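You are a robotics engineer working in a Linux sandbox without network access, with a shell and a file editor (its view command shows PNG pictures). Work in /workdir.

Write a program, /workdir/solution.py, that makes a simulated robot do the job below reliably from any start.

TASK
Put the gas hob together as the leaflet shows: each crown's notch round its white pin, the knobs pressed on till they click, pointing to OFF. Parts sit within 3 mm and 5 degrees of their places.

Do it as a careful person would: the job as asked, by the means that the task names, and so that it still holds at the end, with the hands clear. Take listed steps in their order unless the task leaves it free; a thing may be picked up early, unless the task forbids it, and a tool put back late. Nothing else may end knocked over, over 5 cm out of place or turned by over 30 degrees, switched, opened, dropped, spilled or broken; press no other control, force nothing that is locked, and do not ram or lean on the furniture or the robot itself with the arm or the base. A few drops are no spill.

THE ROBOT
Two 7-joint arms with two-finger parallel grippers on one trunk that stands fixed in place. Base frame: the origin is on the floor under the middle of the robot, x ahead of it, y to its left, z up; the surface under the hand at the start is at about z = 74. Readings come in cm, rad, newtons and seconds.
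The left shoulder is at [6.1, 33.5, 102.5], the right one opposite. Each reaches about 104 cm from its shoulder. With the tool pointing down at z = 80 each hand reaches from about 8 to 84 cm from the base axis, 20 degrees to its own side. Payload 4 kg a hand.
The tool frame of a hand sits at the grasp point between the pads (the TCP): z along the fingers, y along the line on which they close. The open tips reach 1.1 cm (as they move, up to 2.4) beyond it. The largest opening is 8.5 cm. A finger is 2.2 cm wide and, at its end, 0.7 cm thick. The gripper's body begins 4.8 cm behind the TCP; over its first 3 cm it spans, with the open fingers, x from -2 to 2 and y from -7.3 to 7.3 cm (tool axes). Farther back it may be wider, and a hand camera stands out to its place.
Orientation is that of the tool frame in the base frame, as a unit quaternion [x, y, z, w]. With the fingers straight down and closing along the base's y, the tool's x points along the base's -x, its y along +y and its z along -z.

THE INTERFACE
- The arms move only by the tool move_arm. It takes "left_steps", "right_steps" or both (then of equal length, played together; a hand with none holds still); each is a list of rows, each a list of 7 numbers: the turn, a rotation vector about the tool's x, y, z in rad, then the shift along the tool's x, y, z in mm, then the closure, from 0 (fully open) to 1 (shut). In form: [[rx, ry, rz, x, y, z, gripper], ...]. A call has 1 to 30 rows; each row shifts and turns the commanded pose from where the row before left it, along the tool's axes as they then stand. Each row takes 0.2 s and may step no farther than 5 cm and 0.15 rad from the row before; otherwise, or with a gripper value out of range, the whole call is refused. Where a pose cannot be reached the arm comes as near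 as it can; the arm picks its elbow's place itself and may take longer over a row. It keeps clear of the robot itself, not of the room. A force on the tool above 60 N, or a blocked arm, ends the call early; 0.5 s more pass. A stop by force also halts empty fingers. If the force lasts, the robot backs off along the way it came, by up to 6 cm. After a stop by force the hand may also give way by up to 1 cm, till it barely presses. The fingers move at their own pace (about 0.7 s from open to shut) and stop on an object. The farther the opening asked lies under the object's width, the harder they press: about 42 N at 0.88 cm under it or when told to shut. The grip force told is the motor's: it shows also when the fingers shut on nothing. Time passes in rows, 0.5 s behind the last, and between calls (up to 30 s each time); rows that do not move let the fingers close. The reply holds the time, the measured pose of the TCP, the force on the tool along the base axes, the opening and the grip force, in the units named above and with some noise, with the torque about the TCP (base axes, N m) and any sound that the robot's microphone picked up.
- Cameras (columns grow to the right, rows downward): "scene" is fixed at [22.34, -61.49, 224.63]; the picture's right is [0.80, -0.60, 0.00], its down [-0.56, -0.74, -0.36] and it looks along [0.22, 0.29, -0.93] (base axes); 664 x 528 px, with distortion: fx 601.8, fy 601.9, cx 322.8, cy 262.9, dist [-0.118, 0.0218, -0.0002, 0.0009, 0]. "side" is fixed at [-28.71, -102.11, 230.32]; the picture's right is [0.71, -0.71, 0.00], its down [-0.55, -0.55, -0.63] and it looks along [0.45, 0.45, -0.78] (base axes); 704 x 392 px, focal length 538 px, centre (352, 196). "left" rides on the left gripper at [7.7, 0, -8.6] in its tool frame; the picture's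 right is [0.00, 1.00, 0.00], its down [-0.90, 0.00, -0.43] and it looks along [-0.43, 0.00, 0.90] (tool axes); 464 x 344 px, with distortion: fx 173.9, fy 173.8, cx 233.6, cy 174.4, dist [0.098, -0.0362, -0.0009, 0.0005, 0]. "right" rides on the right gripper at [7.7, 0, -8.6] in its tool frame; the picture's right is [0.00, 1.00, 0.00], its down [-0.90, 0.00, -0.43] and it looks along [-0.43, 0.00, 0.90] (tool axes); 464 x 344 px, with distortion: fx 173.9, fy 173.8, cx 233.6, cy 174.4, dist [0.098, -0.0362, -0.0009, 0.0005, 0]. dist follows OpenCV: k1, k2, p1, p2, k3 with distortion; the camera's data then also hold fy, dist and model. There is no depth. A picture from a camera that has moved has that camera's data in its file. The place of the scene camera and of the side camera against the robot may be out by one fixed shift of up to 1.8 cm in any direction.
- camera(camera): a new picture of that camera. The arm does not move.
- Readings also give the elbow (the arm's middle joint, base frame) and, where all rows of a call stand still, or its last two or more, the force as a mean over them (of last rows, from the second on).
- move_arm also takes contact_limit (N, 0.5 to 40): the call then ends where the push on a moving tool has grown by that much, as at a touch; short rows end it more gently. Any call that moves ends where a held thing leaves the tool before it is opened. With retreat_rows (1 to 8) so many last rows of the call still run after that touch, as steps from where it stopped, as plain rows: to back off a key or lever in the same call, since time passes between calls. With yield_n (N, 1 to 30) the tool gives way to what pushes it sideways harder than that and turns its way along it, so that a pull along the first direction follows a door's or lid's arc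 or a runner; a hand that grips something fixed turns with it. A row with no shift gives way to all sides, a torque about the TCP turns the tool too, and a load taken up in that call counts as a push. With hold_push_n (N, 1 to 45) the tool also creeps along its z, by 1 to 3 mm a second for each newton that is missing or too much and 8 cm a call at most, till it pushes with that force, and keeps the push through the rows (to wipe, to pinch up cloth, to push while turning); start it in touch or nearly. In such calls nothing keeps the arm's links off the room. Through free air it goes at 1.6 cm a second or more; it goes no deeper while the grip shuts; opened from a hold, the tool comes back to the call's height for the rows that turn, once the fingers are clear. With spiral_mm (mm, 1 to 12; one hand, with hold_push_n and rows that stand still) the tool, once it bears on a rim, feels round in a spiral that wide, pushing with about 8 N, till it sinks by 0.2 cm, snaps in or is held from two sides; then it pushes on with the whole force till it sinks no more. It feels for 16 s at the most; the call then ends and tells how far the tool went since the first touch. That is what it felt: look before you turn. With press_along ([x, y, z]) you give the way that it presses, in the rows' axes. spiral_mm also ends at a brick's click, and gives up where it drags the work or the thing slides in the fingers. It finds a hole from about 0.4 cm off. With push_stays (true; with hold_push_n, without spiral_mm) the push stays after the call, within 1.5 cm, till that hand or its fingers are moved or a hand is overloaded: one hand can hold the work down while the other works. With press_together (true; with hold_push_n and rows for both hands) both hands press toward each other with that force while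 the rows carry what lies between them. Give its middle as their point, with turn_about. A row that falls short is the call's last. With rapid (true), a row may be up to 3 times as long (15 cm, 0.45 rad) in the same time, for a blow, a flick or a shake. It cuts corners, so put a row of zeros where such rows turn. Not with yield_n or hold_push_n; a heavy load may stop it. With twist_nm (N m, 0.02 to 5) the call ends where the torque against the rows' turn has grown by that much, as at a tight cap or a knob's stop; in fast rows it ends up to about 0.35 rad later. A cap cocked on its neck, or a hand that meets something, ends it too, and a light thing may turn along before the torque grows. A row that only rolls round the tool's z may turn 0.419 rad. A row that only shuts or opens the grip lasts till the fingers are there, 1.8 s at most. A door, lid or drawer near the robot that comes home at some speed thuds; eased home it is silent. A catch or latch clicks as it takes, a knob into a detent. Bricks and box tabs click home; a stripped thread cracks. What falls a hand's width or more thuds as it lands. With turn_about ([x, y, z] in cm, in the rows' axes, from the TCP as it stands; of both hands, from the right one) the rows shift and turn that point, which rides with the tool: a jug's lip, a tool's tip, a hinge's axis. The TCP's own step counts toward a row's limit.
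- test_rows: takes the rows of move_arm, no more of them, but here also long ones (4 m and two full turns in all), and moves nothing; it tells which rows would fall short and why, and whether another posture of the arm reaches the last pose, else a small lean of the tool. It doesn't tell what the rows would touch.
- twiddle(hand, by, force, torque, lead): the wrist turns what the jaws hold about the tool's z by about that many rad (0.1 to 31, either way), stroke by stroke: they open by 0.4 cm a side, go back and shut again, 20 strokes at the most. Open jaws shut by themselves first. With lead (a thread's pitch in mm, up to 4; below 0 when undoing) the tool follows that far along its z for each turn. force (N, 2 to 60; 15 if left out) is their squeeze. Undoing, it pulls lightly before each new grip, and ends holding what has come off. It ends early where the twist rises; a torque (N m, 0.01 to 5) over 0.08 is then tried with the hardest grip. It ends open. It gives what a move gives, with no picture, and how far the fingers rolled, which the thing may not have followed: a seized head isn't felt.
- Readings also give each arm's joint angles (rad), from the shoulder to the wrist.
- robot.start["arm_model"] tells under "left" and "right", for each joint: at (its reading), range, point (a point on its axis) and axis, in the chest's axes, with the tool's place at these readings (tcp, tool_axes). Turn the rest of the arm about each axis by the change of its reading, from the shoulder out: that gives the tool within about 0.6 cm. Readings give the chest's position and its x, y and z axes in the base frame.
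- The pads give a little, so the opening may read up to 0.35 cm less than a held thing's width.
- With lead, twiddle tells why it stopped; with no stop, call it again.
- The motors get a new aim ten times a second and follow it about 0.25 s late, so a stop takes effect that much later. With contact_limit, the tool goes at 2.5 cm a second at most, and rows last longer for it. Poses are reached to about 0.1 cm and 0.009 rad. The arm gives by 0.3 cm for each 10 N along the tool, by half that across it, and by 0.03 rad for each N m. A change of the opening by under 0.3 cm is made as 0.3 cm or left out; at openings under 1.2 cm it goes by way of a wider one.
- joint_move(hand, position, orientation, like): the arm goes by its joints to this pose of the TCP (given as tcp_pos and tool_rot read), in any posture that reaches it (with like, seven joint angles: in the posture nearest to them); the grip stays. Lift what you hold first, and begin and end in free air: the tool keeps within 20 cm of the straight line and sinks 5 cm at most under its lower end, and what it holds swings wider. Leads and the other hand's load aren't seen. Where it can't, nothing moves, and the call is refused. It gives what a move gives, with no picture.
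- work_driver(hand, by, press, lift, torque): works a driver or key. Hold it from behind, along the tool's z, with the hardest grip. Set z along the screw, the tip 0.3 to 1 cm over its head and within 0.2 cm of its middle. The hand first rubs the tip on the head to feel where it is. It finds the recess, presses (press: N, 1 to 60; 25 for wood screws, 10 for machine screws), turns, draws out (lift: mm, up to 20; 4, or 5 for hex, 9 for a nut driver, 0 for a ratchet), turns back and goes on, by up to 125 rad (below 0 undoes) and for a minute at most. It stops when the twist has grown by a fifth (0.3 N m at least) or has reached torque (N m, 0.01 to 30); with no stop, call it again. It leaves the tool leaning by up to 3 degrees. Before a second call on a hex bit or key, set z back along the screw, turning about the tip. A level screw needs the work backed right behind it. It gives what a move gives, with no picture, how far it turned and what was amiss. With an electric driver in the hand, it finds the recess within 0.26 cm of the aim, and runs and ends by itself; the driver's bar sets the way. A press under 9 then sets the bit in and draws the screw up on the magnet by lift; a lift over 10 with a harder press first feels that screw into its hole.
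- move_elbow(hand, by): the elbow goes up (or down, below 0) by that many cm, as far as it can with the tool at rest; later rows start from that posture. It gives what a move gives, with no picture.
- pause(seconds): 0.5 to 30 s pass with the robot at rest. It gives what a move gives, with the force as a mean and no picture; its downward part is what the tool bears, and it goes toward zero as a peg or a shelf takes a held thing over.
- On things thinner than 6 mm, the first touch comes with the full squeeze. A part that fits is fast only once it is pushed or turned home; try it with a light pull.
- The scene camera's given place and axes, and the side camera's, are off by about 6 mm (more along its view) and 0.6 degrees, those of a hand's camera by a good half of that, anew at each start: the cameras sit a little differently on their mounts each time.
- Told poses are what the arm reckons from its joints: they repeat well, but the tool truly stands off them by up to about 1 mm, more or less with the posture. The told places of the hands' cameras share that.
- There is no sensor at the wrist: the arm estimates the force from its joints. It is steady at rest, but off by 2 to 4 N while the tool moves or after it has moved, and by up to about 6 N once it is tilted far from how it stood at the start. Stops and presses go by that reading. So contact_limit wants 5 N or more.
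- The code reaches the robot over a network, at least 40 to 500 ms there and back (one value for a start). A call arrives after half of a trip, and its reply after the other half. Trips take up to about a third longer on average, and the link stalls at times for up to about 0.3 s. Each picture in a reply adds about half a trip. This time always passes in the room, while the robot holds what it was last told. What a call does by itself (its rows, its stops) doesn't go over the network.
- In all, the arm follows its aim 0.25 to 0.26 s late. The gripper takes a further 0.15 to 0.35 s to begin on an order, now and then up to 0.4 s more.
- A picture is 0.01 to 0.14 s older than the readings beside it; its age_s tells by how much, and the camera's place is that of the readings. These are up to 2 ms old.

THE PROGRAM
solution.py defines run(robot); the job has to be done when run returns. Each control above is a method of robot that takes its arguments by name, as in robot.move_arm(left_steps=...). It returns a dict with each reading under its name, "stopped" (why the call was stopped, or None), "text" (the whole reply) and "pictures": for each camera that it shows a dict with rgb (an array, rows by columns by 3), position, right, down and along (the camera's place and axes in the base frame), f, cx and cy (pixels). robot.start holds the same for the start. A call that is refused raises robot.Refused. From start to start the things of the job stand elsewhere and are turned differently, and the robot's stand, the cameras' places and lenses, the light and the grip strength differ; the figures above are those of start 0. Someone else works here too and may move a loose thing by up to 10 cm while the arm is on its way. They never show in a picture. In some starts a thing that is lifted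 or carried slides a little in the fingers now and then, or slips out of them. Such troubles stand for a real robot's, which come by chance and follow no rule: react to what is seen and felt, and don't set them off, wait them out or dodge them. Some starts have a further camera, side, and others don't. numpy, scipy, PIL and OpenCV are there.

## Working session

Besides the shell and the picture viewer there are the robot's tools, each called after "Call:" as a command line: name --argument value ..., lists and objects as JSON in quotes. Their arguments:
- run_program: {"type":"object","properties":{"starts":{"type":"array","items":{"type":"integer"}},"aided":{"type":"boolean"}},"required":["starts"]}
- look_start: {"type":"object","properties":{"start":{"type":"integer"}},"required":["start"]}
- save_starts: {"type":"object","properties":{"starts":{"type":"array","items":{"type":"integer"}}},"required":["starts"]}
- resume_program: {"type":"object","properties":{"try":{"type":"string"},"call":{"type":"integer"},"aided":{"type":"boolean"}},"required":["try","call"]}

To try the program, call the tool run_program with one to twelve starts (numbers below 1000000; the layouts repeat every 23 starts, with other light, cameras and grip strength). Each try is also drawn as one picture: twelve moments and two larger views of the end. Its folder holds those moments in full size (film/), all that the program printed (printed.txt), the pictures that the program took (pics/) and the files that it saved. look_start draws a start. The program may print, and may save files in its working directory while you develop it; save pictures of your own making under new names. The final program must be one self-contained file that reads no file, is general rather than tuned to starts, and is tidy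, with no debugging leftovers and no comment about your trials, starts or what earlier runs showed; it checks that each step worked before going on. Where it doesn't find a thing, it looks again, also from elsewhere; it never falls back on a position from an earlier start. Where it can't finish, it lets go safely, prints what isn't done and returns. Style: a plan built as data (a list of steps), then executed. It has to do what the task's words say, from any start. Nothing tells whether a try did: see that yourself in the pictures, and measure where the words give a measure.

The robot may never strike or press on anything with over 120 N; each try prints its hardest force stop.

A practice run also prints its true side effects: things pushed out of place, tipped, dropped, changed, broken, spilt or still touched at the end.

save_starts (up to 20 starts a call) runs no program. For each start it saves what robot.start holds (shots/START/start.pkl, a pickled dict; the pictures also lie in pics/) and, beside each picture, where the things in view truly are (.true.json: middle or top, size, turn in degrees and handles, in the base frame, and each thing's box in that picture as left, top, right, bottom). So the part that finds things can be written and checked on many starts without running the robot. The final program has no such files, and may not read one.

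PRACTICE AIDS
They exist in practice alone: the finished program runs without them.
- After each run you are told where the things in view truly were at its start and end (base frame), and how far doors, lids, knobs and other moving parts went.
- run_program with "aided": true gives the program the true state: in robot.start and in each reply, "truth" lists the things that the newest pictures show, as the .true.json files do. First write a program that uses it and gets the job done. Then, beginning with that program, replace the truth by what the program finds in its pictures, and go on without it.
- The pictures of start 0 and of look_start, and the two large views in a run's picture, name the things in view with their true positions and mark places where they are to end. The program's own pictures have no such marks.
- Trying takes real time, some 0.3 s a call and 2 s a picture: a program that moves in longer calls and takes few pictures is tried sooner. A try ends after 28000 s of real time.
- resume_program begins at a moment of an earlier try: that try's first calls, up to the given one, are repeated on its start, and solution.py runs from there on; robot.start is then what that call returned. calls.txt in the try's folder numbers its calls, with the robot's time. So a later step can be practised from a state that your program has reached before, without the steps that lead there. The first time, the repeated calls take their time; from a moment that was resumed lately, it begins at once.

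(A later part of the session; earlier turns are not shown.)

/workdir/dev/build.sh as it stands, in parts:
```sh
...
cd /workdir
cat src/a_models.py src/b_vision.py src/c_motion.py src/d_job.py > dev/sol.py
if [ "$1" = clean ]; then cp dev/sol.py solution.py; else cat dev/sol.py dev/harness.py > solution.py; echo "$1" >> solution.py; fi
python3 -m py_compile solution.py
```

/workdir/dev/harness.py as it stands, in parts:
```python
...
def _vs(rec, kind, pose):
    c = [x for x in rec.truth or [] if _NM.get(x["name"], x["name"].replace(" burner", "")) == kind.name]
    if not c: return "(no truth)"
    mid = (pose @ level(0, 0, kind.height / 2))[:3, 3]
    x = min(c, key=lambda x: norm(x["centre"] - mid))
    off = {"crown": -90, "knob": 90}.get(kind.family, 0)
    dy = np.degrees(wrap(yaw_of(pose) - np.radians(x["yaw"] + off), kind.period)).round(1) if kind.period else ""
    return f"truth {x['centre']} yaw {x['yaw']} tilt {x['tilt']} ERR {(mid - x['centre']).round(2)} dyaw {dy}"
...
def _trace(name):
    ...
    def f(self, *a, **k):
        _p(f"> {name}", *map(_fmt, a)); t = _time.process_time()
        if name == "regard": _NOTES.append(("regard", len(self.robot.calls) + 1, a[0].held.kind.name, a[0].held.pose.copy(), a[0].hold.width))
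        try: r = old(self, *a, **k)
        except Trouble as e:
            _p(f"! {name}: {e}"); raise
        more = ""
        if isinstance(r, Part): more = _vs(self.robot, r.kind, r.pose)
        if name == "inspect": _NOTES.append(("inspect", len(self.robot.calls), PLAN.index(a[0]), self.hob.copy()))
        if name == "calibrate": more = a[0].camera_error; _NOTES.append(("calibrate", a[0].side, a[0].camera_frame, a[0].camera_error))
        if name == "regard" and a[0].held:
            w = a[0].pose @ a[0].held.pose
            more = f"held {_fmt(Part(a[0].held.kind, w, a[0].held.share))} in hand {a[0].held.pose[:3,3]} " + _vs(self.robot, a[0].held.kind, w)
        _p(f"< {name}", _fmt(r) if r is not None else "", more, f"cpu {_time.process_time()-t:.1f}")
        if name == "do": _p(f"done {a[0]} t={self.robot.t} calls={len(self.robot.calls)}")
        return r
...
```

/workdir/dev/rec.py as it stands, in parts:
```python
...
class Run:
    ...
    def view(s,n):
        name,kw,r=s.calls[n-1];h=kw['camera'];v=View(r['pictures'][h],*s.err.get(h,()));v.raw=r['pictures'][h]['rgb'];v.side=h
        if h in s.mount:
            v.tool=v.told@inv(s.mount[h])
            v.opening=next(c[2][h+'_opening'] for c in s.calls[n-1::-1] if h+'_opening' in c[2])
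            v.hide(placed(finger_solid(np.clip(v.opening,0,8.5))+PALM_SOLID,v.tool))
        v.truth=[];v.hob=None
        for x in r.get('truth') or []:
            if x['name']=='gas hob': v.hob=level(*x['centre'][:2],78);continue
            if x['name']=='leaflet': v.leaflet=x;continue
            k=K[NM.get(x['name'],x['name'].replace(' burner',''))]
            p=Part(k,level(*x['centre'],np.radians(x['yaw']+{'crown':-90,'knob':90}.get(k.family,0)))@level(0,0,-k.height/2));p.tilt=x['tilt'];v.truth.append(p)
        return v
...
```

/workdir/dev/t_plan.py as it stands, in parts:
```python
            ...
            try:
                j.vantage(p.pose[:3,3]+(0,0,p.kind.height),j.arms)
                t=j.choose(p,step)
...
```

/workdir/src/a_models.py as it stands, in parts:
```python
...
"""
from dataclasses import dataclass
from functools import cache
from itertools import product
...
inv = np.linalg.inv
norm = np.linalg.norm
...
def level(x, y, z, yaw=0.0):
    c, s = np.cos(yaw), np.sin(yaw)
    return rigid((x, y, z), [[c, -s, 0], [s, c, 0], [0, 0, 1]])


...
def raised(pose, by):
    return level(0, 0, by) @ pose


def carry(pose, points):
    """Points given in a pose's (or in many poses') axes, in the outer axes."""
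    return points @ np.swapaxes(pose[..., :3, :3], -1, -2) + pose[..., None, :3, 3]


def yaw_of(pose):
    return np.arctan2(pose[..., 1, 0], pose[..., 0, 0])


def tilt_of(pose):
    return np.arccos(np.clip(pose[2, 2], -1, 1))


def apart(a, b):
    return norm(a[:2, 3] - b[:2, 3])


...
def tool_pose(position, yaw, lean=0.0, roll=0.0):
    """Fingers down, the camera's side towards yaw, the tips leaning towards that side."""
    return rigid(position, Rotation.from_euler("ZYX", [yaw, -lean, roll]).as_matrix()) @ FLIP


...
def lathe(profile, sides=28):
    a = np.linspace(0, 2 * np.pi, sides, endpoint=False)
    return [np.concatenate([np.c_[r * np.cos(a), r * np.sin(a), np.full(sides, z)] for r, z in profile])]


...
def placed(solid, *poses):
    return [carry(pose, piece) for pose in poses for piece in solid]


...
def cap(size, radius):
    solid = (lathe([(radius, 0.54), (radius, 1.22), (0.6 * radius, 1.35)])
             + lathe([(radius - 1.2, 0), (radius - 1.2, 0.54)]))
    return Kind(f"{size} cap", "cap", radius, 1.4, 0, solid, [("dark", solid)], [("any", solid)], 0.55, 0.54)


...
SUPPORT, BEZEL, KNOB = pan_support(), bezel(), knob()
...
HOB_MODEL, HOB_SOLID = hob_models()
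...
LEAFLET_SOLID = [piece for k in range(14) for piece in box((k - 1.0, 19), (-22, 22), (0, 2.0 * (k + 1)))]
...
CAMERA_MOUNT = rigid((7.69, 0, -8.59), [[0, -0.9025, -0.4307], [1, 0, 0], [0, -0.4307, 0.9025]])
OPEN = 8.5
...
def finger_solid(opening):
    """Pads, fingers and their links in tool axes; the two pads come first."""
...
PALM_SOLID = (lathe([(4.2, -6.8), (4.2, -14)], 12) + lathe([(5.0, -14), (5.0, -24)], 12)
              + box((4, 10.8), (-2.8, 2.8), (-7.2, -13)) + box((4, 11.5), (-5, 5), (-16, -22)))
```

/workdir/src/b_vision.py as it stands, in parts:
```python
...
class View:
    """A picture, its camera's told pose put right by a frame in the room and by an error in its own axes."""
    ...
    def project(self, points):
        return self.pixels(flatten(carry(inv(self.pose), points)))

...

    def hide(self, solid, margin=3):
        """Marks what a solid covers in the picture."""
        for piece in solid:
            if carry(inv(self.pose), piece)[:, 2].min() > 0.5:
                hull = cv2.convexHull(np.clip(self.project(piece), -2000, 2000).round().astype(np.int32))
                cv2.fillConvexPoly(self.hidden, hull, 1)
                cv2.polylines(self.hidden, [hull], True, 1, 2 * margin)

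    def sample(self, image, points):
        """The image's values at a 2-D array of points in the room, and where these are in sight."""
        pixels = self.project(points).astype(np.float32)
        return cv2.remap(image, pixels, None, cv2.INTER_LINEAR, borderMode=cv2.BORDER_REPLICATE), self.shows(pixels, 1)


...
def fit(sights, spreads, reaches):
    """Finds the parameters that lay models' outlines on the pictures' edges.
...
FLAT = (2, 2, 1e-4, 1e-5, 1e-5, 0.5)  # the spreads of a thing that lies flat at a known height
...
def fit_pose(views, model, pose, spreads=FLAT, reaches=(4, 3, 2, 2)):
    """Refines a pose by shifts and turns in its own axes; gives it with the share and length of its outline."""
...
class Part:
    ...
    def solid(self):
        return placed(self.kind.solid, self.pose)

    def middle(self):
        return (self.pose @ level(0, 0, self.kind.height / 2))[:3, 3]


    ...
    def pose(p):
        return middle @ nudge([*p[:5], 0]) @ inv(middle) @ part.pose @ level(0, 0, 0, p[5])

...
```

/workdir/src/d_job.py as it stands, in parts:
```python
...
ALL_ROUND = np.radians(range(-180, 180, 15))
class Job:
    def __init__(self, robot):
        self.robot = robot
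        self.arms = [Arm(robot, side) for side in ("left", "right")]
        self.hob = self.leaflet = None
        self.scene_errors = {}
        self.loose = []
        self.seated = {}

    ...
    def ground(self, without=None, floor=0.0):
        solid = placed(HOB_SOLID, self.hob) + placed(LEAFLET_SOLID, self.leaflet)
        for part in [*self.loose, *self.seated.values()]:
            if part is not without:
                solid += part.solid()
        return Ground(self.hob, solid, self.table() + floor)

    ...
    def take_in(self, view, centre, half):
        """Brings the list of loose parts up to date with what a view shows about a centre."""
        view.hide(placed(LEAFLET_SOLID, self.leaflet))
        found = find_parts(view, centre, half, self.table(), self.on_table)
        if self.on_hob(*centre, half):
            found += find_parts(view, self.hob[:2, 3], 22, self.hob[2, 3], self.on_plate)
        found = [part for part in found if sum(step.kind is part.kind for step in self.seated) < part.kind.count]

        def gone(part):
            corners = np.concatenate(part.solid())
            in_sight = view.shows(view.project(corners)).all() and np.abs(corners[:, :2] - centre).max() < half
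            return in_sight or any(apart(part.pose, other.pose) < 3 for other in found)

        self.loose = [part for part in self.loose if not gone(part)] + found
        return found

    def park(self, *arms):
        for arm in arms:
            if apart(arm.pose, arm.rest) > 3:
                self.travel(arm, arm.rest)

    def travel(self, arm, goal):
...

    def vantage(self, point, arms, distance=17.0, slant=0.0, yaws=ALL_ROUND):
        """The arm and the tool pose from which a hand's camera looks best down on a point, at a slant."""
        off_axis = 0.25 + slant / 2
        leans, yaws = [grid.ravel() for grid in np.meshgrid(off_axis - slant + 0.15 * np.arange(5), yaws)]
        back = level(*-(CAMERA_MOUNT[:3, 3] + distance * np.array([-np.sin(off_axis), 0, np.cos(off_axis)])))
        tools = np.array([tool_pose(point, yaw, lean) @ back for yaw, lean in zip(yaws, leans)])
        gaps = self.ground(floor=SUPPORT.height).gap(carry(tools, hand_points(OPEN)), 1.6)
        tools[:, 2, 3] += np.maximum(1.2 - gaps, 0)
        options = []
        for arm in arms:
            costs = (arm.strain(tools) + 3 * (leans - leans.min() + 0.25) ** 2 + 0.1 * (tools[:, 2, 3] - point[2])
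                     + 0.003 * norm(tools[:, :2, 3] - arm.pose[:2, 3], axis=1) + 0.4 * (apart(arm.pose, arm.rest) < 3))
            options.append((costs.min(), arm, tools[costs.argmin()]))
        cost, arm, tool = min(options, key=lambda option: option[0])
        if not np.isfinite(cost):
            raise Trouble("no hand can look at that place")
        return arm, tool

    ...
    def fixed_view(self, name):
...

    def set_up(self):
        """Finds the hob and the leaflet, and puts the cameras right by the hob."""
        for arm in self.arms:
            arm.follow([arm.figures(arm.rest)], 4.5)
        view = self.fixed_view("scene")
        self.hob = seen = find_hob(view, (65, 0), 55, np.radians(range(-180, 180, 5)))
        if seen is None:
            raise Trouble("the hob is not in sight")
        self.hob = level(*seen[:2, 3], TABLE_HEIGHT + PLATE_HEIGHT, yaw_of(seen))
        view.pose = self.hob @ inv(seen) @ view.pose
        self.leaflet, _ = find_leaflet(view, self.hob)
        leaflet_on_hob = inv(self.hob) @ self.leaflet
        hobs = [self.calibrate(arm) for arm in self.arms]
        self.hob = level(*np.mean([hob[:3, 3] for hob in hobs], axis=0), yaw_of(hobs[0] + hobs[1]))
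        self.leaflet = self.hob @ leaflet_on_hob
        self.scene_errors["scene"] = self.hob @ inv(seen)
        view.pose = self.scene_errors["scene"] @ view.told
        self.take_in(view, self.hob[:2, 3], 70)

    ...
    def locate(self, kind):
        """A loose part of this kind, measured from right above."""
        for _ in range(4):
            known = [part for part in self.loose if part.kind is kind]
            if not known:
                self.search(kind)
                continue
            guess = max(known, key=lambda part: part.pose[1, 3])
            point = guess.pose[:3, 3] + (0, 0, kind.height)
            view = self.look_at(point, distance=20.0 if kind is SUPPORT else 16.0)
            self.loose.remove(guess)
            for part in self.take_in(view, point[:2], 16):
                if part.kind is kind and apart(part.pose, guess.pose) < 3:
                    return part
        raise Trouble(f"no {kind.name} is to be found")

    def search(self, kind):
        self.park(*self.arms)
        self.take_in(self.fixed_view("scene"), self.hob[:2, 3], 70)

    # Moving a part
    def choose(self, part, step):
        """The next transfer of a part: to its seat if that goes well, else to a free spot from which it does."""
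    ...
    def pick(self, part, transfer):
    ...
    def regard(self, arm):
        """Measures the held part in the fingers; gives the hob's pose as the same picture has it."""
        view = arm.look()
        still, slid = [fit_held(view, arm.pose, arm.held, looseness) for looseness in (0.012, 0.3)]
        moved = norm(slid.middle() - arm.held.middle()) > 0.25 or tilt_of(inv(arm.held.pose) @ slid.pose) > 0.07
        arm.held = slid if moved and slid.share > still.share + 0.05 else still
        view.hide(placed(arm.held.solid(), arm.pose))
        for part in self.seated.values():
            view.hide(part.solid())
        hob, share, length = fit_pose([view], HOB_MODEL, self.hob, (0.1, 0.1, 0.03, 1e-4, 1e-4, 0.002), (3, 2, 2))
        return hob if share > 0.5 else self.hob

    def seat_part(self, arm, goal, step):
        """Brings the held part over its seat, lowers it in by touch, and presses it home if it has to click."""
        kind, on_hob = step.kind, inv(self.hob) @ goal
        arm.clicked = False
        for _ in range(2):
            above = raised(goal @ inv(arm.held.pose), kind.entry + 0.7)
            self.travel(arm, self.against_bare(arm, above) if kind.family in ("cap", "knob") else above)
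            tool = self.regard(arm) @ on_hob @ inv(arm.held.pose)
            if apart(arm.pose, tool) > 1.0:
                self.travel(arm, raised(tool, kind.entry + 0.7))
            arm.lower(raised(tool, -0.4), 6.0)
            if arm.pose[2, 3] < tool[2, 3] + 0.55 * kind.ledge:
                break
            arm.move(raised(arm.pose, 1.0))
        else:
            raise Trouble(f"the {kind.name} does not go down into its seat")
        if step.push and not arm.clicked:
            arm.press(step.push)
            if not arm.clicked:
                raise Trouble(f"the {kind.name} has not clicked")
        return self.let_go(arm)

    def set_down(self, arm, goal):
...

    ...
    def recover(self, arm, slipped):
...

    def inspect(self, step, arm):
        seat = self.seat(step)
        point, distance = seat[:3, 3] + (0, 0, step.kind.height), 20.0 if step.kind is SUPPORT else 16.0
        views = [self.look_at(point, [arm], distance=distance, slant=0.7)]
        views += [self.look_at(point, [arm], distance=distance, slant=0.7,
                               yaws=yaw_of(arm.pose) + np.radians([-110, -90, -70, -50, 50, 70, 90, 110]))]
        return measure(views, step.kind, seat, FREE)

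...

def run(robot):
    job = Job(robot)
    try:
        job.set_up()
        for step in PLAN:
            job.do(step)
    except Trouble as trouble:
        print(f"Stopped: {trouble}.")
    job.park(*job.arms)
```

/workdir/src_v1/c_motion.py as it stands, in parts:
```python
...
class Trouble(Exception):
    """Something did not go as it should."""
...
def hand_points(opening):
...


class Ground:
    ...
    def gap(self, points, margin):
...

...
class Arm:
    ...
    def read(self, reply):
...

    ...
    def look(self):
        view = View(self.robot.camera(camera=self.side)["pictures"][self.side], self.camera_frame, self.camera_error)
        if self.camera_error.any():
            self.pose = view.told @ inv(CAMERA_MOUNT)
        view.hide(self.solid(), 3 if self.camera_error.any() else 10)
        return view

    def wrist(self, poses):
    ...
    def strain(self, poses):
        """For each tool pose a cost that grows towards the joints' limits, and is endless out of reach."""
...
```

```bash
cd /workdir; python3 - <<'EOF'
p='src/a_models.py';s=open(p).read()
s=s.replace("from dataclasses import dataclass\n","from copy import copy\nfrom dataclasses import dataclass\n")
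s=s.replace("lathe([(radius, 0.54), (radius, 1.22), (0.6 * radius, 1.35)])","lathe([(radius - 0.02, 0.54), (radius - 0.02, 1.05), (radius - 0.15, 1.22), (0.6 * radius, 1.35)])")
open(p,'w').write(s)

p='src/b_vision.py';s=open(p).read()
a=s.index('    def hide(self');b=s.index('    def sample(')
s=s[:a]+'''    def without(self, solid, margin=3):
        """The same view, but for what a solid covers in it."""
        view = copy(self)
        view.hidden = self.hidden.copy()
        for piece in solid:
            if carry(inv(self.pose), piece)[:, 2].min() > 0.5:
                hull = cv2.convexHull(np.clip(self.project(piece), -2000, 2000).round().astype(np.int32))
                cv2.fillConvexPoly(view.hidden, hull, 1)
                cv2.polylines(view.hidden, [hull], True, 1, 2 * margin)
        return view

    def sight(self, point):
        """The way from the camera to a point."""
        return (point - self.pose[:3, 3]) / norm(point - self.pose[:3, 3])

'''+s[b:]
open(p,'w').write(s)

p='src/c_motion.py';s=open(p).read()
s=s.replace('''        view.hide(self.solid(), 3 if self.camera_error.any() else 10)
        return view
''','''        return view.without(self.solid(), 3 if self.camera_error.any() else 10)
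''')
open(p,'w').write(s)

p='src/d_job.py';s=open(p).read()
s=s.replace("        view.hide(placed(LEAFLET_SOLID, self.leaflet))\n","        view = view.without(placed(LEAFLET_SOLID, self.leaflet))\n")
a=s.index('    def vantage(');b=s.index('    def set_up(')
s=s[:a]+'''    def vantage(self, point, distance, slant, earlier):
        """The arm and the tool pose for a look at a point at some slant, and otherwise than in earlier views."""
        angles = np.array(list(product(ALL_ROUND, np.arange(-0.05, 1.0, 0.15), (0.25, 0.6) if slant else (0.25,))))
        tools = np.array([tool_pose(point, yaw, lean)
                          @ level(*distance * np.array([np.sin(off), 0, -np.cos(off)]) - CAMERA_MOUNT[:3, 3])
                          for yaw, lean, off in angles])
        gaps = self.ground(floor=SUPPORT.height).gap(carry(tools, hand_points(OPEN)), 1.6)
        tools[:, 2, 3] += np.maximum(1.2 - gaps, 0)
        sights = point - (tools @ CAMERA_MOUNT)[:, :3, 3]
        distances = norm(sights, axis=1)
        sights /= distances[:, None]
        costs = 4 * (np.arccos(np.minimum(-sights[:, 2], 1)) - slant) ** 2 + angles[:, 1] ** 2 + 0.1 * distances
        for view in earlier:
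            costs += 6 * np.maximum(0.8 - norm(sights - view.sight(point), axis=1), 0)
        costs = np.array([costs + arm.strain(tools) + 0.003 * norm(tools[:, :2, 3] - arm.pose[:2, 3], axis=1)
                          + 0.5 * (apart(arm.pose, arm.rest) < 3) for arm in self.arms])
        if not np.isfinite(costs.min()):
            raise Trouble("no hand can look at that place")
        side, best = np.unravel_index(costs.argmin(), costs.shape)
        return self.arms[side], tools[best]

    def look_at(self, point, distance, slant=0.0, earlier=()):
        arm, tool = self.vantage(point, distance, slant, earlier)
        arm.closure = 0.0
        self.travel(arm, tool)
        return arm.look()

    def look_at_part(self, part, slant=0.0, earlier=()):
        point = part.middle() + (0, 0, part.kind.height / 2)
        return self.look_at(point, 20.0 if part.kind is SUPPORT else 16.0, slant, earlier)

    def scene_view(self):
        self.park(*self.arms)
        view = View(self.robot.camera(camera="scene")["pictures"]["scene"], self.scene_frame)
        return view.without([piece for arm in self.arms for piece in arm.solid()])

    def hob_in(self, view, *covering):
        """The hob's pose as a view has it. If the hob has been shifted, that is taken note of."""
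        view = view.without([piece for part in [*self.seated.values(), *covering] for piece in part.solid()])
        hob, share, length = fit_pose([view], HOB_MODEL, self.hob, (0.1, 0.1, 0.03, 1e-4, 1e-4, 0.002), (3, 2, 2))
        if share > 0.5 or length < 150:
            return hob if share > 0.5 else self.hob
        hob, share, _ = fit_pose([view], HOB_MODEL, self.hob, FLAT, (14, 10, 6, 3, 2))
        if share > 0.65:
            self.hob = hob
            self.seated = {step: Part(step.kind, self.seat(step)) for step in self.seated}
        return self.hob

'''+s[b:]
s=s.replace('self.scene_errors = {}','self.scene_frame = np.eye(4)').replace('view = self.fixed_view("scene")','view = self.scene_view()')
s=s.replace('''        self.scene_errors["scene"] = self.hob @ inv(seen)
        view.pose = self.scene_errors["scene"] @ view.told
''','''        self.scene_frame = self.hob @ inv(seen)
        view.pose = self.scene_frame @ view.told
''')
s=s.replace('''        self.park(*self.arms)
        self.take_in(self.fixed_view("scene"), self.hob[:2, 3], 70)
''','''        self.take_in(self.scene_view(), self.hob[:2, 3], 70)
''')
s=s.replace('''            point = guess.pose[:3, 3] + (0, 0, kind.height)
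            view = self.look_at(point, distance=20.0 if kind is SUPPORT else 16.0)
''','''            view = self.look_at_part(guess)
''').replace("self.take_in(view, point[:2], 16)","self.take_in(view, guess.pose[:2, 3], 16)")
a=s.index('        view.hide(placed(arm.held.solid(), arm.pose))');b=s.index('    def seat_part(')
s=s[:a]+'''        return self.hob_in(view, Part(arm.held.kind, arm.pose @ arm.held.pose))

'''+s[b:]
s=s.replace('''            above = raised(goal @ inv(arm.held.pose), kind.entry + 0.7)
''','''            above = raised(self.hob @ on_hob @ inv(arm.held.pose), kind.entry + 0.7)
''')
a=s.index('    def inspect(');b=s.index('def run(')
s=s[:a]+'''    def inspect(self, step):
        """Looks at a part in its seat, from a second side too if in doubt; gives it as found, and whether it sits."""
        kind, views = step.kind, []
        for _ in range(2):
            views.append(self.look_at_part(Part(kind, self.seat(step)), 0.7, views))
            seat = self.hob_in(views[-1], Part(kind, self.seat(step))) @ level(*step.seat)
            fits = [fit_pose(views, kind.model, seat @ level(0, 0, 0, turn), (0.2, 0.2, 0.2, 0.03, 0.03, 0.1), (5, 3, 2, 2))
                    for turn in ((0, -0.12, 0.12) if kind.family == "crown" else (0,))]
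            part = Part(kind, *max(fits, key=lambda fit: fit[1])[:2])
            off = inv(seat) @ part.pose
            if (part.share > 0.5 and apart(seat, part.pose) < 0.25 and (not kind.period or abs(yaw_of(off)) < 0.055)
                    and off[2, 3] + 0.5 * kind.radius * tilt_of(off) < 0.55 * kind.ledge):
                return part, True
        return part, False

    def do(self, step):
        for _ in range(6):
            try:
                part = self.locate(step.kind)
                transfer = self.choose(part, step)
                self.pick(part, transfer)
                if not transfer.final:
                    self.set_down(transfer.arm, transfer.goal)
                    continue
                part = self.seat_part(transfer.arm, transfer.goal, step)
                _, sits = self.inspect(step)
                if not sits:
                    print("DOES NOT SIT", step)
                self.loose.remove(part)
                self.seated[step] = Part(step.kind, self.seat(step))
                return
            except Trouble as trouble:
                print(f"{step}: {trouble}")
                for arm in self.arms:
                    self.recover(arm, isinstance(trouble, Slipped))
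        raise Trouble(f"the {step} could not be done")


'''+s[b:]
open(p,'w').write(s)
p='dev/rec.py';s=open(p).read()
s=s.replace("v.hide(placed(finger_solid(np.clip(v.opening,0,8.5))+PALM_SOLID,v.tool))","v=v.without(placed(finger_solid(np.clip(v.opening,0,8.5))+PALM_SOLID,v.tool))")
open(p,'w').write(s)
p='dev/harness.py';s=open(p).read()
s=s.replace('''        if name == "inspect": _NOTES''','''        if name == "inspect": more = _vs(self.robot, r[0].kind, r[0].pose)
        if name == "inspect": _NOTES''')
open(p,'w').write(s)
p='dev/t_plan.py';s=open(p).read()
s=s.replace("j.vantage(p.pose[:3,3]+(0,0,p.kind.height),j.arms)","j.vantage(p.pose[:3,3]+(0,0,p.kind.height),16,0,())")
open(p,'w').write(s)
EOF
grep -n "hide(" src/*.py; dev/build.sh
cat > dev/ends.py <<'EOF'
"""Judges runs from their traces: last truth seen for each inspected part, and troubles."""
import sys,glob,re
for d in sorted(sum([glob.glob(f'/workdir/runs/{int(a):03d}_*') for a in sys.argv[1:]],[]),key=lambda d:(d.split('_')[0],int(d.split('start')[1]))):
    t=open(d+'/trace.txt').read()
    print(d.split('/')[-1],'done',t.count('\ndone '),'slips',t.count('left the tool')//1,'|',open(d+'/printed.txt').read().replace('\n',' / ')[:600])
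EOF
```

```text
(no output)
```

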